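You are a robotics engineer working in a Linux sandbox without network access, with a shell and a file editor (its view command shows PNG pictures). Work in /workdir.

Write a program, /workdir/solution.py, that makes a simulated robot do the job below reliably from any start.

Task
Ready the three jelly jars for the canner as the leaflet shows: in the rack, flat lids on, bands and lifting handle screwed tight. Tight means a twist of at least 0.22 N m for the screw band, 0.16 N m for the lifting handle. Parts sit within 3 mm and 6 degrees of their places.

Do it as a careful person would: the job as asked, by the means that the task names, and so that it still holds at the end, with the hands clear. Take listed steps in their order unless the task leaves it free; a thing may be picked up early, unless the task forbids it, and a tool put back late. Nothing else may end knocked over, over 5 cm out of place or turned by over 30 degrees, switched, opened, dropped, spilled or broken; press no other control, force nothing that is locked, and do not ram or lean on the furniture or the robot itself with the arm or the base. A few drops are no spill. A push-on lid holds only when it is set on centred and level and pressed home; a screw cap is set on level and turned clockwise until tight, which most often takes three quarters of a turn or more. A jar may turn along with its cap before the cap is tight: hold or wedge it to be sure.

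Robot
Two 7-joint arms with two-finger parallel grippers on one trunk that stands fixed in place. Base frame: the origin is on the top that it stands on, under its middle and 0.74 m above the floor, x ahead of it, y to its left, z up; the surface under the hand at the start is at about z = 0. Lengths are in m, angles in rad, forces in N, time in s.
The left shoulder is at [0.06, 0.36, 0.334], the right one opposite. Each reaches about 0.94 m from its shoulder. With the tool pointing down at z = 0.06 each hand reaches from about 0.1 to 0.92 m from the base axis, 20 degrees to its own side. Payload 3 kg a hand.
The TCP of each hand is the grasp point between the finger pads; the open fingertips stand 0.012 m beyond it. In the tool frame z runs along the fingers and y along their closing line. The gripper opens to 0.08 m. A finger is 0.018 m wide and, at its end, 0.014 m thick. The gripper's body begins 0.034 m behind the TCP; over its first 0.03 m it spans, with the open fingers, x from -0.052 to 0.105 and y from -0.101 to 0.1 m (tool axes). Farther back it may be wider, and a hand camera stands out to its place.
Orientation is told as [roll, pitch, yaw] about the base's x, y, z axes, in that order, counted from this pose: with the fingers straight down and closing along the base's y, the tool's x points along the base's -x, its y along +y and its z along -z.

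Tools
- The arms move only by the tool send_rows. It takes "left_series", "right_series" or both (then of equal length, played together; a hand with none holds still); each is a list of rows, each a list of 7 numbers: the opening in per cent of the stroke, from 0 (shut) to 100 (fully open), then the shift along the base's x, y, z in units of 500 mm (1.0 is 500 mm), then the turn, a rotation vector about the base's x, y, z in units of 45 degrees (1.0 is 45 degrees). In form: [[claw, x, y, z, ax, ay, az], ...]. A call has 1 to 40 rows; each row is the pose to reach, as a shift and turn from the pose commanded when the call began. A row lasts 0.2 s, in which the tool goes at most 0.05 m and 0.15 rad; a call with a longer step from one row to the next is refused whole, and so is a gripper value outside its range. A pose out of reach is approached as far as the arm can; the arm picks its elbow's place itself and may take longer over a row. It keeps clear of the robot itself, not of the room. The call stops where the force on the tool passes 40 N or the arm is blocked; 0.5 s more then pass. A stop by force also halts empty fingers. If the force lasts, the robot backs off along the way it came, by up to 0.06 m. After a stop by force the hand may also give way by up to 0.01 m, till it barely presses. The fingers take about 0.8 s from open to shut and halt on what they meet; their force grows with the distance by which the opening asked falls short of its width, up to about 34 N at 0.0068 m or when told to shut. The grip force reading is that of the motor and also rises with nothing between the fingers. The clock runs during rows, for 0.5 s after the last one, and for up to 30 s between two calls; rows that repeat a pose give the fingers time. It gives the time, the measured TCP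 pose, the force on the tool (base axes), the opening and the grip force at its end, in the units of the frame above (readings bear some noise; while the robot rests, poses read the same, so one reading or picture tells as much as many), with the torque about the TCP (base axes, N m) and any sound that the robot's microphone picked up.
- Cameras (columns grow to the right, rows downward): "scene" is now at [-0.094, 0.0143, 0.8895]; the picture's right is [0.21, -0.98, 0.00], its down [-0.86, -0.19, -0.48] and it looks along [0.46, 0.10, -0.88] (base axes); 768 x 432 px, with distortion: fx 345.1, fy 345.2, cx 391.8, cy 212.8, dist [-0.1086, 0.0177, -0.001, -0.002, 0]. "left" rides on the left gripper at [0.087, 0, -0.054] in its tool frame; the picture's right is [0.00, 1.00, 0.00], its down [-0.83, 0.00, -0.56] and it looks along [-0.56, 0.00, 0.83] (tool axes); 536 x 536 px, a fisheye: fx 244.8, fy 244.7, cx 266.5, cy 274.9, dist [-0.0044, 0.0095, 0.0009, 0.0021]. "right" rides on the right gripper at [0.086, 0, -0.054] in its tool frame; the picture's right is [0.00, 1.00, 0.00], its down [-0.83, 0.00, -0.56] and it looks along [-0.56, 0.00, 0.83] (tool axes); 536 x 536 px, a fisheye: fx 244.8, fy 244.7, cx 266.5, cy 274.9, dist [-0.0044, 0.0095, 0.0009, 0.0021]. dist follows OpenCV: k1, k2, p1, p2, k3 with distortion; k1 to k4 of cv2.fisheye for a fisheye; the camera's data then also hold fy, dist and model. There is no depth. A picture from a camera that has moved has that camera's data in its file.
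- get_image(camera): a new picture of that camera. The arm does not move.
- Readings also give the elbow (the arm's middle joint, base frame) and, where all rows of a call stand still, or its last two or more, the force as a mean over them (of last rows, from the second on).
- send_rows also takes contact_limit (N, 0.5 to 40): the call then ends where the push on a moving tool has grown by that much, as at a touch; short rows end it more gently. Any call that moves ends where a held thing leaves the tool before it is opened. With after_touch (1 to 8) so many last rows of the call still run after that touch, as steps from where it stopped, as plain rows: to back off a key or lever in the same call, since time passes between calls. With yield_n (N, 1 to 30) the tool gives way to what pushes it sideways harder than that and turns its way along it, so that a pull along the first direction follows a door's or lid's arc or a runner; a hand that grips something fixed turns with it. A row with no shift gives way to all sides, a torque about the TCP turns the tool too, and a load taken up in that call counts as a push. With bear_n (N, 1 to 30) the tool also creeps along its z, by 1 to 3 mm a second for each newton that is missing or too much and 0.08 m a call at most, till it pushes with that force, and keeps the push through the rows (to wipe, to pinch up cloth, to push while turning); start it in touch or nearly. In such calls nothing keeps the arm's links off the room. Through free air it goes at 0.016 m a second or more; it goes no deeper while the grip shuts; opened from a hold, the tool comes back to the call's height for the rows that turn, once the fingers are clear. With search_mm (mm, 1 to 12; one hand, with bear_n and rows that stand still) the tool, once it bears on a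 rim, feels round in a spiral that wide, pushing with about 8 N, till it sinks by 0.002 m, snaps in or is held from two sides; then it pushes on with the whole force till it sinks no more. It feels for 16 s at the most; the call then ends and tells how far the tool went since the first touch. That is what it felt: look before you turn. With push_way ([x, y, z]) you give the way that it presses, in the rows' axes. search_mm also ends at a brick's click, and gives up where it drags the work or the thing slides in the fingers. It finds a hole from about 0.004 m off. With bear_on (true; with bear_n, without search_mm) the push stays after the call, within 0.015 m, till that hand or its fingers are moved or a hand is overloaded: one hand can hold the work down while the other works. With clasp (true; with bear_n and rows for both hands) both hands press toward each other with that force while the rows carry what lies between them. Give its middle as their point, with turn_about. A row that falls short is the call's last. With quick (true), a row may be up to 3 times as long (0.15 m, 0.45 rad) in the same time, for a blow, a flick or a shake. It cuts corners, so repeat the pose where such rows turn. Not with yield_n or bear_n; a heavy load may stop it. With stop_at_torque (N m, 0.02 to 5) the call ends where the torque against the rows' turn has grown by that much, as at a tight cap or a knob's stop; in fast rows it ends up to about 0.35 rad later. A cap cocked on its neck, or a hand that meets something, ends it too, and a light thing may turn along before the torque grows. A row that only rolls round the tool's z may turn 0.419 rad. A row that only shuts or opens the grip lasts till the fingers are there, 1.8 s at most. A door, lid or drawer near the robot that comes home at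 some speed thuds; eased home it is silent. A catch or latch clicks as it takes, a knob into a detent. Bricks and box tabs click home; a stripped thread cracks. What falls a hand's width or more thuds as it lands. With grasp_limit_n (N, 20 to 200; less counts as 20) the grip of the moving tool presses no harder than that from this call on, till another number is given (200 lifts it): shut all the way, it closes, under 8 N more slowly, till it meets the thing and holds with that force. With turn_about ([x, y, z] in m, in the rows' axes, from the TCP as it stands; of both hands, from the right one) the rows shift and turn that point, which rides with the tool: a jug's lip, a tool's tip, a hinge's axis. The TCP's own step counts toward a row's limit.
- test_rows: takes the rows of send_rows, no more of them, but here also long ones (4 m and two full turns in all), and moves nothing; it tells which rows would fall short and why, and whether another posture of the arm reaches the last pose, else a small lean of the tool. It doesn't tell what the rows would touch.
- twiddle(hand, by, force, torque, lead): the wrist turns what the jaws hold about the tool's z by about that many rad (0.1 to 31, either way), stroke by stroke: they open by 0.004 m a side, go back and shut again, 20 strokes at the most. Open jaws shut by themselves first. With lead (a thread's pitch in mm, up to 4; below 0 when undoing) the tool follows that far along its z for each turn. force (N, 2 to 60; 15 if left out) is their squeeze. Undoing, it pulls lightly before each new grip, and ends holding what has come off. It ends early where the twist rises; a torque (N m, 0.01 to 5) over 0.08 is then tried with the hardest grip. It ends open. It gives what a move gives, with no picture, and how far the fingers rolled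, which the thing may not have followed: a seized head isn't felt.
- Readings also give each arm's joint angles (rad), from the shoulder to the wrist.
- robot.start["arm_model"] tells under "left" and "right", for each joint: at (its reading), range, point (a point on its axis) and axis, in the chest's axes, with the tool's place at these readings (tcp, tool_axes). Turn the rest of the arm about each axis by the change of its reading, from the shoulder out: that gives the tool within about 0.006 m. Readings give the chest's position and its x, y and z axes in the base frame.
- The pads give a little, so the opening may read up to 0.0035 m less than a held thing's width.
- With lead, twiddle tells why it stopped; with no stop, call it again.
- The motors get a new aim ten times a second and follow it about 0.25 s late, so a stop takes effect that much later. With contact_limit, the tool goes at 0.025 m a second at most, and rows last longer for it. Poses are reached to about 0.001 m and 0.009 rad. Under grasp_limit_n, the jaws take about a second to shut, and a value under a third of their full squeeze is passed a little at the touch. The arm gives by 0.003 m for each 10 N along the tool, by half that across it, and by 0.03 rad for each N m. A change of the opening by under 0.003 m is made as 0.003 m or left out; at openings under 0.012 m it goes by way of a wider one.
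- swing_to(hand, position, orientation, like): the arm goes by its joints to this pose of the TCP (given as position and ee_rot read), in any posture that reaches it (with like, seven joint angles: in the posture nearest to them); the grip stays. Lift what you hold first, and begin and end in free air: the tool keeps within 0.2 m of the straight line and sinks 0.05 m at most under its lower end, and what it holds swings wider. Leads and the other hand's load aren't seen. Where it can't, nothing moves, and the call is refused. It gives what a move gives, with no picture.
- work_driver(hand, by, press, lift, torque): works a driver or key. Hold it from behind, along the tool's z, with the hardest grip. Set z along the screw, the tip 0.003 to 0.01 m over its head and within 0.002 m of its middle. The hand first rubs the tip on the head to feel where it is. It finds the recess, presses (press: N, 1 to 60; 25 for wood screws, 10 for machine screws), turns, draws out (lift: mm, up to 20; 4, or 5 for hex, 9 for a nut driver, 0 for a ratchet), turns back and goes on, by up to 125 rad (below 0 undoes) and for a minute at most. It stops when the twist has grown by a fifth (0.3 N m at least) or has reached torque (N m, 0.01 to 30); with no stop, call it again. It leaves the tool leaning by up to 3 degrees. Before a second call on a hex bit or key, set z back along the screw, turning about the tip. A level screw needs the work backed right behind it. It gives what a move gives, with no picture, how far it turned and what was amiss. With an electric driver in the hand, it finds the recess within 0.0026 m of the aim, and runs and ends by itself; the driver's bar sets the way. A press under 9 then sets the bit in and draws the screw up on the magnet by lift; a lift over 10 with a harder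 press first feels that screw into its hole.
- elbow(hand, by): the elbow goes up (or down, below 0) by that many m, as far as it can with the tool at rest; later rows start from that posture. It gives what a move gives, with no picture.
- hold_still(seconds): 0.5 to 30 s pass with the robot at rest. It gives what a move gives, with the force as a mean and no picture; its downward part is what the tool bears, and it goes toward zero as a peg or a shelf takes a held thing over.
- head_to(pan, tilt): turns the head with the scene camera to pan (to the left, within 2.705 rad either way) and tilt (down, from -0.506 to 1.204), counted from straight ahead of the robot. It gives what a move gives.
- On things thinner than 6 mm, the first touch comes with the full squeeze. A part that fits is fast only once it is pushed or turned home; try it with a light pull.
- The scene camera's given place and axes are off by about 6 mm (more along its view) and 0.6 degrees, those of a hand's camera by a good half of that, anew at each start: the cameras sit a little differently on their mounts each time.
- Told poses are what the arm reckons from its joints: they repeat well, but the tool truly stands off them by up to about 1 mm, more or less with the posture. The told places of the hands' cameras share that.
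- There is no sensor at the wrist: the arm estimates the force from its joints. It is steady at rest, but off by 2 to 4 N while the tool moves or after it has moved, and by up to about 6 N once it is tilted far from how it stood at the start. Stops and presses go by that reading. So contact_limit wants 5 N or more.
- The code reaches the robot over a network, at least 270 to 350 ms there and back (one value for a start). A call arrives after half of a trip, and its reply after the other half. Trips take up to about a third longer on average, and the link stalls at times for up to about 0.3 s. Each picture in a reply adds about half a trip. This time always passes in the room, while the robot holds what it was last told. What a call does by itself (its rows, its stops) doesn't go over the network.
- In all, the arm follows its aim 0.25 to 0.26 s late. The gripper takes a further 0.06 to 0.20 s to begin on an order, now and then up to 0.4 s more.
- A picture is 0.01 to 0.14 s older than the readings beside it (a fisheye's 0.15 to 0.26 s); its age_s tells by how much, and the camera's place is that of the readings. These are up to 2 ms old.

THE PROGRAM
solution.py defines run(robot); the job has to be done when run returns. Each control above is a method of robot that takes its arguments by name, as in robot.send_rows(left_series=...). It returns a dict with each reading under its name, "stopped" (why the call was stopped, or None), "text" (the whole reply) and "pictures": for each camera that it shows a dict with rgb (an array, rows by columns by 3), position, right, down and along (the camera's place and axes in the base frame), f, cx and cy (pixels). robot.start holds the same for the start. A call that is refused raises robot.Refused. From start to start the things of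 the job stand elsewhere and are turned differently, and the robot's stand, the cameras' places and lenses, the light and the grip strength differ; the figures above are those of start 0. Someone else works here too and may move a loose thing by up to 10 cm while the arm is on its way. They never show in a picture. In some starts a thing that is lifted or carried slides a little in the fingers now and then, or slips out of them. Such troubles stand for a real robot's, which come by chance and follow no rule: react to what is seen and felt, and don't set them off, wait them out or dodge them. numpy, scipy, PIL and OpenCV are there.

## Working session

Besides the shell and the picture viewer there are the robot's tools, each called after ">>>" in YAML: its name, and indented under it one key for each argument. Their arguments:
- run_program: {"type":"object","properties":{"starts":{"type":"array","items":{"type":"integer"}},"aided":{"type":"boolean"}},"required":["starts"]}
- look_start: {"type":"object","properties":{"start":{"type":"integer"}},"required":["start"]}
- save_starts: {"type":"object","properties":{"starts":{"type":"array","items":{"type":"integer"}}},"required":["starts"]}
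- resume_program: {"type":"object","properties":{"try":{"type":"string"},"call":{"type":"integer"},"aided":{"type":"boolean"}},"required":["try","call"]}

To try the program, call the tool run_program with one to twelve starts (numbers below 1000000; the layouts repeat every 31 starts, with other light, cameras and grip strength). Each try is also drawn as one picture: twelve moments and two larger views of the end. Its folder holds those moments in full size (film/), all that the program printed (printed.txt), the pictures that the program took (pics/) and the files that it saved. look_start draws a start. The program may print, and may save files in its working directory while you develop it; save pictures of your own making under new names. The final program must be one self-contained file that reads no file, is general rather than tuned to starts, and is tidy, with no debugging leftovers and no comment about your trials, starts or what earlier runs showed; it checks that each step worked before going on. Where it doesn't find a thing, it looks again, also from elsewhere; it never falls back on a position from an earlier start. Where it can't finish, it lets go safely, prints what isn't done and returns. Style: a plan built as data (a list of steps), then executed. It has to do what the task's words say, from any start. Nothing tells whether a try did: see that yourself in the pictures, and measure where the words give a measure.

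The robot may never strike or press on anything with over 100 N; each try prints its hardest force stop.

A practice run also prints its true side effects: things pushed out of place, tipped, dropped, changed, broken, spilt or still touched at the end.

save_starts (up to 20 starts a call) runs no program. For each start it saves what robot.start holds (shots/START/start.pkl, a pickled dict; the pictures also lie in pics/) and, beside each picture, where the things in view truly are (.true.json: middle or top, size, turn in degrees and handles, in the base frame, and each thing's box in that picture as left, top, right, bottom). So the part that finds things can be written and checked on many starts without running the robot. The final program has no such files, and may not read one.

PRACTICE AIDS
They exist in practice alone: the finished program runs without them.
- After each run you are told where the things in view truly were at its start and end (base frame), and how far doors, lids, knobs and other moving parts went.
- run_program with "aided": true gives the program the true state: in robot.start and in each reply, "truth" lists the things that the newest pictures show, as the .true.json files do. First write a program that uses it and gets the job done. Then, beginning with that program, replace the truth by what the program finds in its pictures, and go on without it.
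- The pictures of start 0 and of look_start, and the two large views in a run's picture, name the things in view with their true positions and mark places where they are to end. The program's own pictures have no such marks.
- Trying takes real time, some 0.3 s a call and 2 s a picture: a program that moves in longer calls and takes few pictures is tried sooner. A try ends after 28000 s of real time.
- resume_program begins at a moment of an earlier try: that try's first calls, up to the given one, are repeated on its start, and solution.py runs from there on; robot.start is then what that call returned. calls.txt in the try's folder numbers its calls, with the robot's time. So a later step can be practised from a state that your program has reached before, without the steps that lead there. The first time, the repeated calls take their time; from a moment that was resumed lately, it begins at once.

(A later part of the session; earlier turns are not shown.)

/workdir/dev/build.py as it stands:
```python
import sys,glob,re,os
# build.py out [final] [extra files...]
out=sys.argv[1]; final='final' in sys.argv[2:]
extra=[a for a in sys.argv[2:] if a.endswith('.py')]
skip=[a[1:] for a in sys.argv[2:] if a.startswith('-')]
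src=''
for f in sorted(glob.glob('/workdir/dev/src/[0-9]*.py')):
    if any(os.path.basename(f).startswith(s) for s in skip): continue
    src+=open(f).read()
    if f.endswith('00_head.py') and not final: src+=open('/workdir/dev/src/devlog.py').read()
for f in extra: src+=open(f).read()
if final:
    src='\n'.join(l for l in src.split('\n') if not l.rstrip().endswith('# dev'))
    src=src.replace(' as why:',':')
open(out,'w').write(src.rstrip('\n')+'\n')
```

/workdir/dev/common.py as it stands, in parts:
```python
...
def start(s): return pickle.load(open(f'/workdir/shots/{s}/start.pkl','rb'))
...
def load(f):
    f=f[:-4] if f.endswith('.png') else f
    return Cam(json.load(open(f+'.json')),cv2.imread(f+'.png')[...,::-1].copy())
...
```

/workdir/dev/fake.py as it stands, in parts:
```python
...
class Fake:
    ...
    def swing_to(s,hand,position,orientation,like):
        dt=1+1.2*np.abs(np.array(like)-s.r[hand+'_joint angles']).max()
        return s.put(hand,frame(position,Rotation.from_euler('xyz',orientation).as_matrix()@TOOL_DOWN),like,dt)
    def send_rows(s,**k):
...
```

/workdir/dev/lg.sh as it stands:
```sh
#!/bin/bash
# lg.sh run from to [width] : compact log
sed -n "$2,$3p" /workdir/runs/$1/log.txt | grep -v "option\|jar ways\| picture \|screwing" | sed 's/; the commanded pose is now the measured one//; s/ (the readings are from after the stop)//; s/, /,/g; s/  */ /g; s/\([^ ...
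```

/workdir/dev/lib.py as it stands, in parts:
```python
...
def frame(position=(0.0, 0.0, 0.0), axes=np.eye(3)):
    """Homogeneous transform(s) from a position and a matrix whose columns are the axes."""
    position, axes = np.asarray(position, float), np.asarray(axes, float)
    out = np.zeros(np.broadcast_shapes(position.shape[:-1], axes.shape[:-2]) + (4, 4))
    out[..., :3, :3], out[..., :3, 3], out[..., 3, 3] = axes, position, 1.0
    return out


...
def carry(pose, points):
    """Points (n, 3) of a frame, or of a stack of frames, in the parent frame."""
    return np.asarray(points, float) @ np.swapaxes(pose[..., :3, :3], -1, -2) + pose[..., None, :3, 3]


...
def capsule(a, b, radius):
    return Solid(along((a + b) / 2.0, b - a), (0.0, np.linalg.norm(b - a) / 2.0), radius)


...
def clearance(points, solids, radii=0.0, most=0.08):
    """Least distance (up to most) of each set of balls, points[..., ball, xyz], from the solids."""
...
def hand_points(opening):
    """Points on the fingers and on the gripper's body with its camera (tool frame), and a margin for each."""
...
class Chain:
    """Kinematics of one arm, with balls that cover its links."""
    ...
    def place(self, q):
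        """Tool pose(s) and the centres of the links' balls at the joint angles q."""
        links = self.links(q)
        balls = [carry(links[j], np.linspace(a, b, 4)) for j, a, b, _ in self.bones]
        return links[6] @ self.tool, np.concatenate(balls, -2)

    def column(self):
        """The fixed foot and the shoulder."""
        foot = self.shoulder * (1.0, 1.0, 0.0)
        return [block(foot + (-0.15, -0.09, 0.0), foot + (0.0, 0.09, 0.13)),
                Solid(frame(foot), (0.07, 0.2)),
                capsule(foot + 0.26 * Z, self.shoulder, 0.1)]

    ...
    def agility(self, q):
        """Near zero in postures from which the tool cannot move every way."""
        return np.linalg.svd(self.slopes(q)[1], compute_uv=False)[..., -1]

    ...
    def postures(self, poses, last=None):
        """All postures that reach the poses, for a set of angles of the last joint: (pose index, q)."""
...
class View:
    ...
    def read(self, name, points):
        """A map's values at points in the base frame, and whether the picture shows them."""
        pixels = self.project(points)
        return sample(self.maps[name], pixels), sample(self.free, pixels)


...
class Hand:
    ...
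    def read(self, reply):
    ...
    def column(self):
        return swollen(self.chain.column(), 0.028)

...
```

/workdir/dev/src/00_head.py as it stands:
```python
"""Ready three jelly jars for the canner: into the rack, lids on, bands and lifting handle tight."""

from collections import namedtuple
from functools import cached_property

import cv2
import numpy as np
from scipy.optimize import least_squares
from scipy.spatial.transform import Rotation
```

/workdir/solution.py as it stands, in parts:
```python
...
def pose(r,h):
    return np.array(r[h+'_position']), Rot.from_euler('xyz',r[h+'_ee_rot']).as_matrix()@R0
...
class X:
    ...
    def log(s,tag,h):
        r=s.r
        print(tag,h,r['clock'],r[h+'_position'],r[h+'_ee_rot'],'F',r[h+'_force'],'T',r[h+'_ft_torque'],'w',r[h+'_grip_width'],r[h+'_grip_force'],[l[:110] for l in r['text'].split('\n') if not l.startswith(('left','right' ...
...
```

```bash
cd /workdir; for s in 0 24; do echo == $s; grep -B1 "^     turned.*handle" runs/023_start$s/log.txt | grep -v "^--\|ERR" | sed 's/; the commanded pose is now the measured one//; s/ (the readings are from after the stop)//; s/, /,/g; s/  */ /g; s/\([^0-9]\)0\./\1./g; s/ q \[[^]]*\]//' | paste -sd' ' | sed 's/ #/\n#/g; s/STEP/\nSTEP/g' | sed "s/'//g; s/the torque grew by the amount asked/TQ/; s/,\.013\]/]/; s/stops so far: [0-9]*,the hardest at [0-9]* N//" | cut -c1-260; done;  grep " rel " runs/015_start0/log.txt | sed 's/, /,/g; s/\([^0-9]\)0\./\1./g; s/; the commanded pose is now the measured one//; s/  */ /g' | cut -c1-200
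```

```text
== 0

#417 l 1047.6 [.3543,.0899,.1248] [.0,-.007,-1.524] F [-.9,3.1,2.4] Tz .03 w .0329 [stopped in row 14 (left hand): TQ]  turned 2.55 [(handle,[.354,.09,.076],-59.0,0),(rack,[.354,.09],-93.0,0)] 
#419 l 1051.7 [.3545,.0897,.1247] [.002,-.012,-1.773] F [-5.2,8.2,23.2] Tz -.11 w .0329   turned 2.80 [(handle,[.354,.09,.076],-73.0,0),(rack,[.354,.09],-93.0,0)] 
#420 l 1054.7 [.3545,.09,.1243] [.002,-.011,2.314] F [-4.9,8.6,23.8] Tz -.3 w .0329   turned 5.00 [(handle,[.354,.09,.075],161.0,0),(rack,[.354,.09],-93.0,0)] 
#432 r 1085.3 [.3551,.091,.1233] [-.001,-.007,-.435] F [-6.4,-5.0,21.5] Tz -.02 w .0322   turned 10.20 [(handle,[.355,.091,.075],-133.0,0),(rack,[.355,.091],-93.0,0)] 
#441 r 1112.0 [.3555,.0913,.1211] [.009,.005,-.696] F [-2.6,-5.9,22.7] Tz -.21 w .0322   turned 15.40 [(handle,[.355,.091,.074],-75.0,0),(rack,[.355,.091],-93.0,0)] 
#450 r 1139.6 [.3554,.0919,.1215] [.007,.002,-.698] F [-3.8,-3.3,22.0] Tz .14 w .0329   turned 20.59 [(handle,[.355,.092,.073],-12.0,0),(rack,[.355,.092],-93.0,0)] 
#459 r 1162.9 [.3563,.0913,.1213] [.002,.002,2.51] F [-6.1,-7.7,21.5] Tz -.14 w .0336   turned 22.59 [(handle,[.356,.092,.073],-126.0,0),(rack,[.356,.092],-93.0,0)] 
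#460 r 1175.3 [.3564,.0925,.1207] [.003,-.011,.609] F [-5.0,-5.5,22.9] Tz -.1 w .0336   turned 24.49 [(handle,[.357,.093,.072],125.0,0),(rack,[.357,.093],-94.0,0)] 
#461 r 1179.6 [.3561,.0923,.1206] [.006,-.007,.042] F [-1.8,-1.2,1.0] Tz -.12 w .0336 [stopped in row 13 (right hand): TQ]  turned 25.05 [(handle,[.357,.093,.072],93.0,0),(rack,[.357,.092],-93.0,0)] 
#463 r 1184.2 [.3572,.0938,.1191] [.007,-.01,-.192] F [-2.8,-5.8,20.8] Tz .12 w .0333   turned 25.29 [(handle,[.357,.094,.072],86.0,0),(rack,[.357,.094],-94.0,0)] 
#464 r 1186.2 [.3579,.0935,.1167] [.014,-.007,-.393] F [-.5,.1,.5] Tz -.06 w .0318 [stopped in row 6 (right hand): TQ]  turned 25.49 [(handle,[.357,.094,.072],87.0,0),(rack,[.357,.094],-93.0,0)] 
#466 r 1189.3 [.3583,.0947,.1167] [.016,-.007,-.409] F [-.6,-.9,.5] Tz -.15 w .0318 [stopped in row 2 (right hand): TQ]  turned 25.51 [(handle,[.358,.095,.072],86.0,0),(rack,[.358,.095],-94.0,0)]
== 24

#532 l 1107.4 [.3586,-.1085,.1235] [-.004,.01,1.982] F [-5.9,8.4,22.3] Tz .1 w .0334 []  turned 5.20 [(handle,[.359,-.109,.075],-89.0,0),(rack,[.359,-.109],-95.0,0)] 
#542 l 1137.4 [.3582,-.1091,.1222] [-.002,.005,1.984] F [-5.0,7.2,22.3] Tz .03 w .0321 []  turned 10.40 [(handle,[.358,-.109,.075],-30.0,0),(rack,[.358,-.109],-95.0,0)] 
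#552 l 1167.8 [.3576,-.1087,.1206] [.002,.0,2.201] F [.6,.8,1.4] Tz .02 w .0328 [,stopped in row 27 (left hand): TQ]  turned 15.38 [(handle,[.358,-.109,.074],47.0,0),(rack,[.358,-.109],-95.0,0)] 
#554 l 1171.5 [.3583,-.1097,.12] [-.001,.005,1.981] F [-3.4,4.6,20.1] Tz -.01 w .0325 []  turned 15.60 [(handle,[.358,-.11,.074],36.0,0),(rack,[.358,-.109],-95.0,0)] 
#564 l 1200.3 [.358,-.1096,.1212] [-.007,.01,1.984] F [-1.7,4.5,22.7] Tz -.02 w .0336 []  turned 20.79 [(handle,[.358,-.11,.073],99.0,0),(rack,[.358,-.109],-95.0,0)] 
#574 l 1224.5 [.3584,-.1096,.1208] [-.002,-.005,-.899] F [-4.4,9.0,20.0] Tz .05 w .0334 []  turned 22.59 [(handle,[.358,-.11,.073],-4.0,0),(rack,[.358,-.11],-95.0,0)] 
#575 l 1234.2 [.3585,-.1102,.1192] [.004,.004,-2.798] F [-2.1,4.0,21.9] Tz .07 w .0332 []  turned 24.49 [(handle,[.358,-.11,.072],-114.0,0),(rack,[.358,-.11],-95.0,0)] 
#576 l 1237.4 [.3584,-.1099,.1189] [.002,.007,3.065] F [-.8,1.6,2.6] Tz .16 w .0332 [,stopped in row 10 (left hand): TQ]  turned 24.91 [(handle,[.358,-.11,.072],-139.0,0),(rack,[.358,-.11],-94.0,0)] 
#578 l 1241.8 [.3597,-.111,.1182] [.002,.016,2.827] F [-3.6,4.7,21.2] Tz .29 w .0332 []  turned 25.15 [(handle,[.359,-.111,.072],-150.0,0),(rack,[.359,-.111],-95.0,0)] 
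#579 l 1245.1 [.3602,-.1115,.112] [-.002,.016,2.372] F [-.9,1.9,.3] Tz .13 w .0321 [,stopped in row 11 (left hand): TQ]  turned 25.60 [(handle,[.359,-.111,.072],-148.0,0),(rack,[.359,-.111],-93.0,0)] 
#581 l 1248.3 [.3619,-.1137,.112] [.002,.026,2.344] F [-.7,2.0,-1.1] Tz .12 w .0323 [,stopped in row 3 (left hand): TQ]  turned 25.63 [(handle,[.361,-.113,.072],-150.0,0),(rack,[.361,-.113],-95.0,0)]
0.75 {'bear_n': 20,'stop_at_torque': .3} [.3594,.0972,.1228] [.002,-.005,-.611] [-4.5,5.6,21.7] .03 .0329 .117 rack y-90 handle y-64 z.073 rel 26 [.36,.097] 
0.75 {'bear_n': 20,'stop_at_torque': .3} [.3596,.0977,.1228] [.002,-.007,-1.363] [-5.7,5.1,18.3] -.16 .0329 -.651 rack y-90 handle y-107 z.073 rel 343 [.36,.097] 
0.75 {'bear_n': 20,'stop_at_torque': .3} [.3601,.0975,.1227] [.002,-.007,-2.114] [-2.1,5.2,18.8] -.17 .0329 -1.408 rack y-90 handle y-151 z.073 rel 299 [.36,.097] 
0.75 {'bear_n': 20,'stop_at_torque': .3} [.3606,.0971,.1223] [.0,-.005,-2.861] [-1.9,7.3,21.7] .05 .0329 -2.147 rack y-90 handle y167 z.073 rel 257 [.36,.097] 
0.75 {'bear_n': 20,'stop_at_torque': .3} [.3606,.0967,.1221] [.002,-.002,2.67] [-1.0,3.6,17.9] -.13 .0329 -2.89 rack y-90 handle y123 z.072 rel 213 [.36,.097] 
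0.75 {'bear_n': 20,'stop_at_torque': .3} [.3602,.0959,.1221] [.0,.002,1.922] [-1.9,2.4,18.4] -.13 .0325 -3.637 rack y-90 handle y80 z.072 rel 170 [.36,.097] 
0 {} [.36,.0961,.122] [.0,.002,1.922] [.8,1.2,.0] -.12 .0556 -3.637 rack y-90 handle y80 z.072 rel 170 [.36,.097] 
-4.507 {} [.3594,.0967,.1206] [.003,-.007,.15] [.5,.6,1.6] .13 .0556 .899 rack y-90 handle y80 z.072 rel 170 [.36,.097] 
0.75 {'bear_n': 20,'stop_at_torque': .3} [.3595,.0972,.1204] [.005,-.005,-.6] [-5.2,6.5,19.1] .08 .0322 .14 rack y-90 handle y38 z.072 rel 128 [.36,.097] 
0.75 {'bear_n': 20,'stop_at_torque': .3} [.361,.0961,.1201] [.005,-.009,-1.093] [-1.3,.9,1.7] .01 .0318 -.354 rack y-109 handle y10 z.072 rel 119 [.361,.096] ['stopped in row 3 (left hand): the torque
0.75 {'bear_n': 20,'stop_at_torque': .3} [.3627,.0947,.12] [.007,-.011,-1.26] [-.5,1.1,-.2] -.02 .0318 -.522 rack y-119 handle y1 z.072 rel 120 [.363,.094] ['stopped in row 3 (left hand): the torque g
0.75 {'bear_n': 20,'stop_at_torque': .3} [.3652,.0929,.12] [.011,-.012,-1.539] [.8,1.6,1.2] .1 .0318 -.799 rack y-136 handle y-15 z.072 rel 121 [.365,.092] ['stopped in row 3 (left hand): the torque g
0.75 {'bear_n': 20,'stop_at_torque': .3} [.3669,.0911,.1202] [.012,-.012,-1.822] [-1.3,1.5,.7] .17 .0318 -1.086 rack y-152 handle y-31 z.072 rel 121 [.367,.091] ['stopped in row 3 (left hand): the tor
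0.75 {'bear_n': 20,'stop_at_torque': .3} [.3691,.0891,.1199] [.014,-.012,-2.152] [-.5,1.2,1.0] .24 .0318 -1.417 rack y-172 handle y-50 z.072 rel 122 [.368,.089] ['stopped in row 3 (left hand): the tor
-.75 {'bear_n': 20} [.3697,.0885,.1198] [.016,-.012,-1.409] [-4.1,4.2,18.4] -.03 .0318 -.641 rack y-172 handle y-8 z.072 rel 164 [.37,.088] 
0.75 {'bear_n': 20} [.37,.0884,.1196] [.015,-.012,-2.147] [-2.2,2.7,17.2] .3 .0318 -1.408 rack y-172 handle y-50 z.072 rel 122 [.37,.088] 
```

```bash
cd /workdir; for s in 0 1 4 9 18 24; do echo == $s; grep -n -B3 "^REFUSED" runs/023_start$s/log.txt | grep "route\|REFUSED" | sed 's/, /,/g; s/  */ /g; s/\([^0-9]\)0\./\1./g' | cut -c1-140 | head -24; done
```

```text
== 0
== 1
== 4
309-route left [.3259 .2345 .1282] [ 1.62 -1.3 -1.51 2.89 -1.42 1.4 -2.83] 3
310:REFUSED [ .64 .52 -1.33 2.53 .76 .66 1.3 ] [ .92 -.2 -1.39 2.51 -.06 .85 -.28]
371:REFUSED [-.18 .28 1.31 2.68 -1.22 2.14 -3.24] [-1. 1.15 1.94 2.75 -1.51 1.41 -2.55]
434-route left [.3257 .2347 .1278] [-.65 .23 1.19 2.57 2.72 -.46 -3.29] 2
436:REFUSED [-.76 .15 .39 2.32 .92 .01 -1.14] [-.86 .12 .83 2.17 1.86 -.39 -2.39]
496-route left [.3258 .2349 .1285] [-1.64 .76 1.78 2.92 -1.08 .87 -2.24] 3
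499:REFUSED [-1.1 .66 2.06 2.78 -1.23 .93 -1.77] [-1.64 .76 1.78 2.92 -1.08 .87 -2.24]
564-route left [.3259 .2348 .1281] [ 1.52 -.77 -1.37 2.92 -1.11 .89 -2.48] 1
566:REFUSED [ .39 -.33 -.72 2.73 -.54 .73 -2.82] [ 1.52 -.77 -1.37 2.92 -1.11 .89 -2.48]
== 9
979-route right [ .2749 -.0988 .1367] [ .88 -.18 . 2.88 -.02 .52 -.14] 3
981:REFUSED [ .05 .12 -.44 2.66 -2.11 -.19 -1.77] [ .32 .05 -.31 2.73 -1.33 .06 -1.22]
1069-route left [ .2759 -.1016 .144 ] [ 1.63 .22 -.49 2.36 .19 .59 1.9 ] 3
1071:REFUSED [ .68 -.37 .39 2.23 .14 .75 1.69] [.77 .16 .59 2.05 .1 1.38 1.03]
== 18
359-route left [.3673 .3745 .1339] [ .98 .19 -1. 2.52 .12 1.24 -3.29] 2
360:REFUSED [ 1.55 .71 -1.61 2.78 1.22 1.43 .07] [ .97 .24 -1.12 2.35 .33 1.16 -2.67]
== 24
892-route right [ .329 -.1536 .1376] [ .6 -.16 .05 2.82 .04 .61 .09] 1
893:REFUSED [-.58 .05 -.21 2.8 -2.68 -.4 1.82] [ .01 -.05 -.08 2.81 -1.32 .11 .96]
897-route right [ .3001 -.5649 .1021] [-.8 -.09 .1 2.9 -.03 .47 -.14] 1
898:REFUSED [-.49 .04 -.18 2.72 -2.74 -.48 2.02] [-.65 -.03 -.04 2.81 -1.39 -. .94]
```

```bash
cd /workdir; python3 - <<'E'
import sys,pickle; sys.path.insert(0,'/workdir/dev')
import numpy as np, lib as L
np.set_printoptions(precision=2,suppress=True,linewidth=200)
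S=pickle.load(open('/workdir/shots/4/start.pkl','rb'))
print(np.array(S['arm_model']['left']['range']).T)
c=L.Chain(S['arm_model']['left'],np.array(S['chest position']))
for r in (0.2,0.24,0.27,0.3,0.33):
  for z in (0.05,0.09,0.13,0.18):
    for pitch in (0,):
        p=L.frame((0.06+r,0.36,z),L.TOOL_DOWN)[None]
        i,q=c.postures(p,np.array([0.0,0.01,-0.01]))
        ok=np.abs(q[:,2])<0.5
        print(r,z,q[ok][:1], c.agility(q[ok][:1]))
for s,qs in (('left',[[.92,-.2,-1.39,2.51,-.06,.85,-.28],[-1.,1.15,1.94,2.75,-1.51,1.41,-2.55],[-.86,.12,.83,2.17,1.86,-.39,-2.39],[.77,.16,.59,2.05,.1,1.38,1.03],[.97,.24,-1.12,2.35,.33,1.16,-2.67],[1.55,.71,-1.61,2.78,1.22,1.43,.07]]),):
    T,b=c.place(np.array(qs)); print(T[:,:3,3]); print(T[:,:3,2])
E
dev/lg.sh 023_start9 1060 1072 200; dev/lg.sh 023_start18 350 362 200;  dev/lg.sh 023_start4 296 312 200
```

```text
[[-2.86 -1.73 -2.86  0.1  -2.86 -0.58 -3.65]
 [ 2.86  1.73  2.86  3.04  2.86  3.12  2.08]]
0.2 0.05 [] []
0.2 0.09 [] []
0.2 0.13 [] []
0.2 0.18 [] []
0.24 0.05 [] []
0.24 0.09 [] []
0.24 0.13 [] []
0.24 0.18 [] []
0.27 0.05 [] []
0.27 0.09 [] []
0.27 0.13 [] []
0.27 0.18 [] []
0.3 0.05 [[-0.    0.11 -0.    3.   -0.    0.03  0.  ]] [0.08]
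0.3 0.09 [[ 0.   -0.09 -0.    3.03 -0.    0.2   0.  ]] [0.14]
0.3 0.13 [] []
0.3 0.18 [[-0.   -0.5  -0.    3.02 -0.    0.62  0.  ]] [0.14]
0.33 0.05 [[-0.    0.15  0.    2.91 -0.    0.08  0.  ]] [0.11]
0.33 0.09 [[ 0.   -0.03 -0.    2.94 -0.    0.23  0.  ]] [0.16]
0.33 0.13 [[ 0.   -0.2  -0.    2.95 -0.    0.39  0.  ]] [0.16]
0.33 0.18 [[ 0.   -0.39 -0.    2.93 -0.    0.6   0.  ]] [0.16]
[[ 0.45  0.53  0.18]
 [ 0.34  0.08  0.23]
 [ 0.61  0.53  0.32]
 [ 0.14 -0.12  0.26]
 [ 0.47  0.4   0.17]
 [ 0.34  0.33  0.11]]
[[-0.09 -0.21 -0.97]
 [ 0.42 -0.01 -0.91]
 [ 0.64  0.33 -0.7 ]
 [-0.26  0.36 -0.9 ]
 [-0.4  -0.16 -0.9 ]
 [-0.22 -0.55 -0.8 ]]
route right [ .36 -.56 .34] [-.52 -.6 -.06 2.62 -.04 1.12 -2.13] 1
 #420 r 965.7 [.3608,-.5598,.3391] [.004,-.002,1.571] F [.5,-1.1,-.3] Tz .11 w .069 q [-.5,-.59,-.08,2.62,-.05,1.12,-2.12] ['stops so far: 2,the hardest at 40 N']
route left [ .2759 -.1016 .144 ] [ 1.63 .22 -.49 2.36 .19 .59 1.9 ] 3
 #421 l 970.9 [.3016,-.1228,.4763] [-.501,.058,.674] F [.8,-3.2,1.9] Tz .19 w .07 q [.68,-.37,.39,2.23,.14,.75,1.69] ['stops so far: 2,the hardest at 40 N']
REFUSED [ .68 -.37 .39 2.23 .14 .75 1.69] [.77 .16 .59 2.05 .1 1.38 1.03]
TROUBLE the left arm has no clear way
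 near jar [-.5387 .1201] [-.2761 .0318 .4471] [-.2803 .007 ] .82
 ERR jar [-.6 .9 .8] tilt 92.7 true 92 [.339,.321,.026] 163.0
 #128 l 277.4 [.3563,.3634,.0706] [.007,.646,1.183] F [.2,.7,-1.6] Tz -.1 w .0739 q [1.23,.78,-1.34,2.68,1.27,1.43,-.04] 
 #129 l 280.8 [.3423,.3336,.0267] [-.007,.637,1.174] F [1.1,.5,-2.7] Tz -.16 w .0739 q [1.21,.81,-1.16,2.7,1.44,1.36,-.09] 
 #130 l 282.9 [.3424,.3335,.0267] [-.007,.637,1.176] F [1.2,.2,-2.4] Tz -.18 w .0534 q [1.21,.81,-1.16,2.7,1.44,1.36,-.09] 
 hold (9.9 .0 7.2 p-56.0 r.0) sighted (9.3 .4 6.7 p-55.9 r-.0) .57
 ERR jar by touch [ .4 .3 -.6] tilt 92.5 true 92 [.338,.322,.026] 164.0
 #132 l 285.4 [.3422,.3328,.1118] [-.007,.637,1.176] F [1.8,-.9,-4.0] Tz -.23 w .0534 q [1.55,.71,-1.61,2.78,1.22,1.43,.07] 
route left [.3673 .3745 .1339] [ .98 .19 -1. 2.52 .12 1.24 -3.29] 2
REFUSED [ 1.55 .71 -1.61 2.78 1.22 1.43 .07] [ .97 .24 -1.12 2.35 .33 1.16 -2.67]
TROUBLE the left arm has no way to put the jar down
 #133 l 288.4 [.3423,.3332,.1219] [-.007,.635,1.175] F [1.7,.5,-3.7] Tz -.28 w .0534 q [1.59,.72,-1.66,2.78,1.2,1.45,.09] 
 #106 l 243.8 [.4273,.6222,.1956] [-.003,-.002,2.384] F [.4,-.5,.7] Tz .01 w .0736 q [1.04,.68,-1.65,2.48,.88,.94,1.14] 
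route left [.3696 .6786 .1128] [ .59 .57 -1.26 2.51 .85 .65 1.26] 1
 #107 l 245.6 [.3702,.6786,.1124] [.0,-.068,2.62] F [1.3,-.2,.7] Tz .07 w .0736 q [.58,.55,-1.25,2.52,.83,.64,1.27] 
 near jar [-.7904 -.5748] [-.4996 -.3818 . ] [-.2862 -.1905] .68
 ERR jar [-1.4 .4 . ] tilt .0 true 0 [.366,.68,.031] 163.0
 #109 l 247.5 [.3671,.6785,.0984] [-.002,-.068,2.62] F [1.2,-.4,.8] Tz .19 w .0736 q [.53,.56,-1.18,2.52,.87,.61,1.24] 
 #110 l 250.9 [.365,.6804,.0433] [-.002,-.068,2.618] F [.6,-1.5,1.8] Tz .03 w .0736 q [.32,.66,-.94,2.46,1.05,.53,1.12] 
 #111 l 253.0 [.3651,.6801,.0432] [.005,-.074,2.616] F [.9,-1.3,1.6] Tz .02 w .0535 q [.32,.66,-.94,2.46,1.04,.54,1.13] 
 hold (.2 .0 12.2 p-4.0 r.0) sighted (2.7 .9 12.4 p8.5 r.0) .43
 ERR jar by touch [-.6 -.1 . ] tilt .4 true 0 [.365,.68,.031] 163.0
 #113 l 255.4 [.365,.6801,.1275] [.005,-.075,2.616] F [.3,.8,-.7] Tz -.03 w .0535 q [.64,.52,-1.33,2.53,.76,.66,1.3] 
route left [.3259 .2345 .1282] [ 1.62 -1.3 -1.51 2.89 -1.42 1.4 -2.83] 3
REFUSED [ .64 .52 -1.33 2.53 .76 .66 1.3 ] [ .92 -.2 -1.39 2.51 -.06 .85 -.28]
TROUBLE the left arm has no way to put the jar down
 #114 l 257.2 [.3643,.6801,.1376] [.005,-.074,2.616] F [.7,.2,-.6] Tz -.15 w .0535 q [.69,.51,-1.39,2.53,.74,.68,1.32] 
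```

```bash
cd /workdir; python3 dev/build.py solution.py; cat >> solution.py <<'E'

def run(robot):
    ch = {s: Chain(robot.start["arm_model"][s], np.array(robot.start["chest position"])) for s in ('left','right')}
    cur = {s: np.array(robot.start[s+'_joint angles']) for s in ch}
    def sw(s, q, quiet=False):
        q = np.array(q, float); pose = ch[s].place(q)[0]
        try:
            r = robot.swing_to(hand=s, position=pose[:3,3].tolist(), like=q.tolist(), orientation=Rotation.from_matrix(pose[:3,:3] @ TOOL_DOWN).as_euler('xyz').tolist())
        except robot.Refused as e:
            log('REF', s, cur[s].round(2), q.round(2), pose[:3,3], str(e)[:400]); return False
        cur[s] = np.array(r[s+'_joint angles'])
        if not quiet or np.abs(cur[s]-q).max()>0.2: log('ok ', s, r['clock'], q.round(2), cur[s].round(2), r['stopped'])
        return True
    def go(s, q):
        for via in np.linspace(cur[s], q, int(np.abs(np.array(q)-cur[s])[:6].max()/1.0)+2)[1:]:
            if not sw(s, via, True): return False
        log('at', s, cur[s].round(2)); return True
    H = dict(left=[0.3,-0.3,0.0,2.3,0,1.1,0], right=[-.5,-.59,-.08,2.62,-.05,1.12,-2.12])
    go('right', H['right'])
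    for s, a, b in (('left',[.64,.52,-1.33,2.53,.76,.66,1.3],[.92,-.2,-1.39,2.51,-.06,.85,-.28]),
                    ('left',[1.55,.71,-1.61,2.78,1.22,1.43,.07],[.97,.24,-1.12,2.35,.33,1.16,-2.67]),
                    ('left',[.68,-.37,.39,2.23,.14,.75,1.69],[.77,.16,.59,2.05,.1,1.38,1.03]),
                    ('left',[-.18,.28,1.31,2.68,-1.22,2.14,-3.24],[-1.,1.15,1.94,2.75,-1.51,1.41,-2.55]),
                    ('left',[.39,-.33,-.72,2.73,-.54,.73,-2.82],[1.52,-.77,-1.37,2.92,-1.11,.89,-2.48]),
                    ('right',[-.49,.04,-.18,2.72,-2.74,-.48,2.02],[-.65,-.03,-.04,2.81,-1.39,-0.,.94])):
        log('CASE')
        go(s, H[s])
        if go(s, a): sw(s, b)
        go(s, H[s])
E
```

```text
(no output)
```

>>> run_program:
  starts: [4]

```text
start 4: the program ran to its end; ended at 86 s after 34 calls; force stops 0; side effects: none; picture: runs/026_start4/film.png
truly, at the start (base frame, m): canning rack middle [0.352, 0.19, 0.013], turned -90.0 degrees; currant jelly jar middle [0.217, 0.473, 0.031], turned -115.0 degrees; flat lid middle [0.253, 0.013, 0.029], turned -86.0 degrees; currant jelly jar middle [0.325, 0.509, 0.027], turned 14.0 degrees; flat lid middle [0.341, 0.019, 0.029], turned -86.0 degrees; currant jelly jar middle [0.417, 0.502, 0.026], turned -170.0 degrees; flat lid middle [0.429, 0.025, 0.029], turned -86.0 degrees; lifting handle middle [0.51, 0.444, 0.019], turned -60.0 degrees; screw band middle [0.262, -0.119, 0.018], turned -180.0 degrees; screw band middle [0.347, -0.067, 0.02], turned -86.0 degrees; screw band middle [0.476, -0.089, 0.016], turned 75.0 degrees; canning leaflet middle [0.641, 0.18, 0.133], turned -90.0 degrees; yellow t-shirt middle [0.537, -0.285, 0.006], its own corners (two of the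 hem, then the upper outer ends) [[0.371, -0.409, 0.002], [0.703, -0.409, 0.002], [0.605, -0.306, 0.005], [0.468, -0.301, 0.005]], the middle of its top edge [0.537, -0.385, 0.006], 51% lying open; jar board middle [0.362, 0.39, 0.02], turned -90.0 degrees; lid board middle [0.344, -0.024, 0.014], turned -86.0 degrees
truly, at the end (base frame, m): canning rack middle [0.352, 0.19, 0.013], turned -90.0 degrees; currant jelly jar middle [0.217, 0.473, 0.031], turned -115.0 degrees; flat lid middle [0.253, 0.013, 0.029], turned -86.0 degrees; currant jelly jar middle [0.325, 0.509, 0.027], turned 14.0 degrees; flat lid middle [0.341, 0.019, 0.029], turned -86.0 degrees; currant jelly jar middle [0.417, 0.502, 0.026], turned -170.0 degrees; flat lid middle [0.429, 0.025, 0.029], turned -86.0 degrees; lifting handle middle [0.51, 0.444, 0.019], turned -60.0 degrees; screw band middle [0.262, -0.119, 0.018], turned -180.0 degrees; screw band middle [0.347, -0.067, 0.02], turned -86.0 degrees; screw band middle [0.476, -0.089, 0.016], turned 75.0 degrees; canning leaflet middle [0.641, 0.18, 0.133], turned -90.0 degrees; jar board middle [0.362, 0.39, 0.02], turned -90.0 degrees
```

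```bash
cd /workdir; cat runs/026_start4/log.txt | sed 's/, /,/g; s/  */ /g; s/\([^0-9]\)0\./\1./g' | cut -c1-520
```

```text
at right [-.51 -.59 -.07 2.62 -.04 1.12 -2.13]
CASE
at left [ .3 -.3 . 2.31 . 1.09 . ]
at left [ .64 .51 -1.33 2.53 .75 .65 1.31]
ok left 13.0 [ .92 -.2 -1.39 2.51 -.06 .85 -.28] [ .89 -.17 -1.35 2.51 -.03 .84 -.3 ] None
at left [ .29 -.3 .01 2.3 . 1.11 . ]
CASE
at left [ .29 -.3 .01 2.3 . 1.11 . ]
at left [ 1.55 .68 -1.61 2.78 1.21 1.41 .08]
ok left 27.5 [ .97 .24 -1.12 2.35 .33 1.16 -2.67] [ .95 .23 -1.09 2.35 .32 1.16 -2.66] None
at left [ .3 -.3 . 2.3 . 1.1 . ]
CASE
at left [ .3 -.3 . 2.3 . 1.1 -. ]
at left [ .69 -.37 .39 2.23 .13 .75 1.7 ]
REF left [ .69 -.37 .39 2.23 .13 .75 1.7 ] [.77 .16 .59 2.05 .1 1.38 1.03] [ .139 -.1158 .2607] it found no way there; nothing moved
at left [ .3 -.3 -. 2.3 -. 1.1 -. ]
CASE
at left [ .3 -.3 . 2.3 -. 1.1 . ]
at left [-.16 .25 1.28 2.68 -1.21 2.11 -3.25]
ok left 51.4 [-1. 1.15 1.94 2.75 -1.51 1.41 -2.55] [-1.01 1.12 1.94 2.75 -1.5 1.39 -2.55] None
at left [ .29 -.3 .01 2.3 . 1.1 -. ]
CASE
at left [ .29 -.3 .01 2.3 . 1.1 -. ]
at left [ .36 -.32 -.69 2.73 -.52 .72 -2.84]
REF left [ .36 -.32 -.69 2.73 -.52 .72 -2.84] [ 1.52 -.77 -1.37 2.92 -1.11 .89 -2.48] [.3259 .2344 .1279] it found no way there; nothing moved
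at left [ .3 -.3 . 2.3 . 1.1 -.01]
CASE
at right [-.51 -.59 -.07 2.62 -.04 1.12 -2.12]
at right [-.51 .04 -.17 2.72 -2.73 -.48 2. ]
ok right 80.1 [-.65 -.03 -.04 2.81 -1.39 -. .94] [-.55 -.03 -.14 2.8 -1.41 . .96] None
at right [-.51 -.59 -.07 2.62 -.04 1.12 -2.13]
```

```bash
cd /workdir; python3 - <<'E'
s=open('solution.py').read()
i=s.rindex("    go('right', H['right'])")
s=s[:i]+'''    def grab(s, p):
        def to(p):
            r = robot.swing_to(hand=s, position=list(p), orientation=[0,0,1.57 if s=='right' else 0], like=cur[s].tolist()); cur[s]=np.array(r[s+'_joint angles'])
        def rows(g, dz, n):
            r = robot.send_rows(**{s+'_series': [[g,0,0,dz*min(k,n)/n/0.5,0,0,0] for k in range(1,n+2)]}); cur[s]=np.array(r[s+'_joint angles']); log(r[s+'_position'], r[s+'_grip_width'], r['stopped'])
        to((p[0],p[1],0.15)); rows(90, p[2]-0.15, 6); rows(0,0,1); rows(0,0.15-p[2],4)
    grab('right', (0.347,-0.067,0.029))
    go('right', H['right'])
    grab('left', (0.429,0.025,0.0393))
    for s, a, b in (('left',[.64,.52,-1.33,2.53,.76,.66,1.3],[.92,-.2,-1.39,2.51,-.06,.85,-.28]),
                    ('left',[1.55,.71,-1.61,2.78,1.22,1.43,.07],[.97,.24,-1.12,2.35,.33,1.16,-2.67]),
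                    ('right',[-.49,.04,-.18,2.72,-2.74,-.48,2.02],[-.65,-.03,-.04,2.81,-1.39,-0.,.94])):
        log('CASE')
        go(s, H[s])
        if go(s, a): 
            if not sw(s, b):
                for f in (0.5,0.25,0.1):
                    if sw(s, np.array(a)+f*(np.array(b)-a)): sw(s,b); break
        go(s, H[s])
'''
open('solution.py','w').write(s)
E
```

```text
(no output)
```

>>> run_program:
  starts: [4]
  aided: true

```text
start 4: the program ran to its end; ended at 66 s after 32 calls; force stops 0; side effects: cj band2 is still touched; picture: runs/027_start4/film.png
truly, at the start (base frame, m): canning rack middle [0.352, 0.19, 0.013], turned -90.0 degrees; currant jelly jar middle [0.217, 0.473, 0.031], turned -115.0 degrees; flat lid middle [0.253, 0.013, 0.029], turned -86.0 degrees; currant jelly jar middle [0.325, 0.509, 0.027], turned 14.0 degrees; flat lid middle [0.341, 0.019, 0.029], turned -86.0 degrees; currant jelly jar middle [0.417, 0.502, 0.026], turned -170.0 degrees; flat lid middle [0.429, 0.025, 0.029], turned -86.0 degrees; lifting handle middle [0.51, 0.444, 0.019], turned -60.0 degrees; screw band middle [0.262, -0.119, 0.018], turned -180.0 degrees; screw band middle [0.347, -0.067, 0.02], turned -86.0 degrees; screw band middle [0.476, -0.089, 0.016], turned 75.0 degrees; canning leaflet middle [0.641, 0.18, 0.133], turned -90.0 degrees; yellow t-shirt middle [0.537, -0.285, 0.006], its own corners (two of the hem, then the upper outer ends) [[0.371, -0.409, 0.002], [0.703, -0.409, 0.002], [0.605, -0.306, 0.005], [0.468, -0.301, 0.005]], the middle of its top edge [0.537, -0.385, 0.006], 51% lying open; jar board middle [0.362, 0.39, 0.02], turned -90.0 degrees; lid board middle [0.344, -0.024, 0.014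], turned -86.0 degrees
truly, at the end (base frame, m): canning rack middle [0.352, 0.19, 0.013], turned -90.0 degrees; currant jelly jar middle [0.217, 0.473, 0.031], turned -115.0 degrees; flat lid middle [0.253, 0.013, 0.029], turned -86.0 degrees; currant jelly jar middle [0.325, 0.509, 0.027], turned 14.0 degrees; flat lid middle [0.341, 0.019, 0.029], turned -86.0 degrees; currant jelly jar middle [0.417, 0.502, 0.026], turned -170.0 degrees; flat lid middle [0.513, 0.283, 0.002], turned 95.0 degrees; lifting handle middle [0.51, 0.444, 0.019], turned -60.0 degrees; screw band middle [0.262, -0.119, 0.018], turned -180.0 degrees; screw band middle [0.36, -0.559, 0.328], turned -81.0 degrees; screw band middle [0.476, -0.089, 0.016], turned 75.0 degrees; canning leaflet middle [0.641, 0.18, 0.133], turned -90.0 degrees; jar board middle [0.362, 0.39, 0.02], turned -90.0 degrees; lid board middle [0.344, -0.024, 0.014], turned -86.0 degrees
```

```bash
cd /workdir; cat runs/027_start4/log.txt | sed 's/, /,/g; s/  */ /g; s/\([^0-9]\)0\./\1./g' | cut -c1-520
```

```text
[.3463,-.0673,.0288] .072 None
[.3468,-.0671,.029] .0553 None
[.3473,-.067,.1503] .0553 None
at right [-.52 -.59 -.06 2.62 -.04 1.12 -2.12]
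[.4291,.0248,.0389] .072 None
[.4291,.0249,.0389] .0475 None
[.4289,.0251,.1507] .0475 None
CASE
at left [ .29 -.3 .01 2.3 . 1.1 . ]
at left [ .64 .51 -1.33 2.53 .75 .65 1.31]
REF left [ .64 .51 -1.33 2.53 .75 .65 1.31] [ .92 -.2 -1.39 2.51 -.06 .85 -.28] [.4484 .5287 .1848] it found no way there; nothing moved
ok left 30.4 [ .78 .16 -1.36 2.52 .35 .76 .51] [ .78 .15 -1.35 2.52 .34 .75 .52] None
ok left 32.6 [ .92 -.2 -1.39 2.51 -.06 .85 -.28] [ .88 -.18 -1.35 2.51 -.03 .85 -.3 ] None
at left [ .3 -.3 . 2.3 . 1.1 . ]
CASE
at left [ .3 -.3 . 2.3 . 1.1 . ]
at left [ 1.55 .68 -1.61 2.78 1.2 1.4 .08]
REF left [ 1.55 .68 -1.61 2.78 1.2 1.4 .08] [ .97 .24 -1.12 2.35 .33 1.16 -2.67] [.4707 .402 .1683] it found no way there; nothing moved
ok left 45.8 [ 1.26 .48 -1.37 2.56 .78 1.3 -1.3 ] [ 1.24 .41 -1.34 2.57 .73 1.25 -1.26] None
ok left 48.6 [ .97 .24 -1.12 2.35 .33 1.16 -2.67] [ .98 .24 -1.13 2.35 .34 1.16 -2.67] None
ok left 53.5 [ .3 -.3 . 2.3 . 1.1 . ] [ .56 -.21 -.38 2.38 .1 1.02 -.71] stopped (left hand): the held thing left the tool; the commanded pose is now the measured one
at left [ .56 -.21 -.38 2.38 .1 1.02 -.71]
CASE
at right [-.51 -.59 -.07 2.62 -.04 1.12 -2.12]
REF right [-.48 -.17 -.16 2.69 -1.81 .06 .61] [-.49 .04 -.18 2.72 -2.74 -.48 2.02] [ .2735 -.4445 .1282] it found no way there; nothing moved
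at right [-.51 -.59 -.07 2.62 -.04 1.12 -2.12]
```

```bash
cd /workdir; cat > /tmp/t2.py <<'E'
import sys,pickle,re,glob; sys.path.insert(0,'/workdir/dev')
import numpy as np, lib as L
np.set_printoptions(precision=3,suppress=True,linewidth=200)
S=pickle.load(open('/workdir/shots/4/start.pkl','rb'))
C={s[0]:L.Chain(S['arm_model'][s],np.array(S['chest position'])) for s in ('left','right')}
def gaps(c,q):
    q=np.array(q,float); T,b=c.place(q); pts=L.carry(T,L.hand_points(0.07)[0])
    up=[L.capsule(b[0],b[3],0.0)]
    col=c.column()
    return np.array([L.clearance(pts,col,most=.3),L.clearance(b[12:],col,c.radii[12:],most=.3),L.clearance(b[8:12],col,c.radii[8:12],most=.3),L.clearance(b[12:],up,c.radii[12:],most=.3),L.clearance(b[4:8],[L.MAST],0.065,most=.3), c.agility(q)])
rows=[]
for f in glob.glob('/workdir/runs/02[0-3]*/log.txt'):
    prev=''
    for l in open(f):
        m=re.match(r'\s+#\d+ ([lr]) .* q (\[[^\]]*\])',l)
        if m:
            q=eval(m[2])
            if q[3]>2.8: rows.append((m[1],q,prev.startswith('route')))
        prev=l
print(len(rows))
G=np.array([gaps(C[s],q) for s,q,_ in rows])
sw=np.array([r[2] for r in rows])
for j in range(5):
    for k in [k for k in np.argsort(G[:,j]) if sw[k]][:2]: print(j,G[k],rows[k])
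print(max(r[1][3] for r in rows if r[2]))
for q in ([1.52,-.77,-1.37,2.92,-1.11,.89,-2.48],[-1.64,.76,1.78,2.92,-1.08,.87,-2.24],[1.62,-1.3,-1.51,2.89,-1.42,1.4,-2.83],[.77,.16,.59,2.05,.1,1.38,1.03]):
    print('REF',gaps(C['l'],q), C['l'].place(np.array(q))[1][[4,7]].mean(0))
T=C['l'].place(np.array([.77,.16,.59,2.05,.1,1.38,1.03]))[0]; print(L.clearance(L.carry(T,L.hand_points(0.07)[0]),[L.MAST],most=.3), L.clearance(C['l'].place(np.array([.77,.16,.59,2.05,.1,1.38,1.03]))[1],[L.MAST],C['l'].radii,most=.3))
E
python3 /tmp/t2.py
```

```text
212
0 [0.052 0.099 0.073 0.264 0.2   0.169] ('l', [0.26, -0.52, 0.01, 2.9, -0.18, 1.26, -0.27], True)
0 [0.054 0.114 0.085 0.272 0.175 0.178] ('l', [-0.05, -0.47, 0.04, 2.86, 0.09, 1.27, 0.09], True)
1 [0.125 0.064 0.09  0.241 0.029 0.106] ('l', [1.84, 0.78, -1.61, 2.84, 1.19, 0.9, -0.6], True)
1 [0.122 0.08  0.073 0.252 0.187 0.161] ('l', [0.35, -0.31, 0.16, 2.9, 0.49, 0.68, 0.9], True)
2 [0.178 0.092 0.065 0.261 0.291 0.122] ('r', [-0.49, -0.08, -0.24, 2.93, 0.02, 0.35, -2.83], True)
2 [0.136 0.092 0.065 0.261 0.214 0.138] ('r', [-0.02, -0.08, 0.17, 2.93, 0.03, 0.31, -1.43], True)
3 [0.125 0.064 0.09  0.241 0.029 0.106] ('l', [1.84, 0.78, -1.61, 2.84, 1.19, 0.9, -0.6], True)
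3 [0.122 0.08  0.073 0.252 0.187 0.161] ('l', [0.35, -0.31, 0.16, 2.9, 0.49, 0.68, 0.9], True)
4 [0.125 0.064 0.09  0.241 0.029 0.106] ('l', [1.84, 0.78, -1.61, 2.84, 1.19, 0.9, -0.6], True)
4 [0.134 0.128 0.096 0.28  0.139 0.158] ('l', [-0.06, -0.47, 0.5, 2.82, 0.04, 0.92, -0.86], True)
2.93
REF [0.151 0.041 0.067 0.229 0.3   0.101] [0.13  0.572 0.572]
REF [0.15  0.042 0.067 0.23  0.3   0.1  ] [0.126 0.57  0.575]
REF [0.129 0.043 0.076 0.229 0.3   0.15 ] [0.157 0.659 0.423]
REF [0.3   0.3   0.236 0.3   0.138 0.175] [0.113 0.245 0.635]
0.07198473800919658 0.09500674240751286
```

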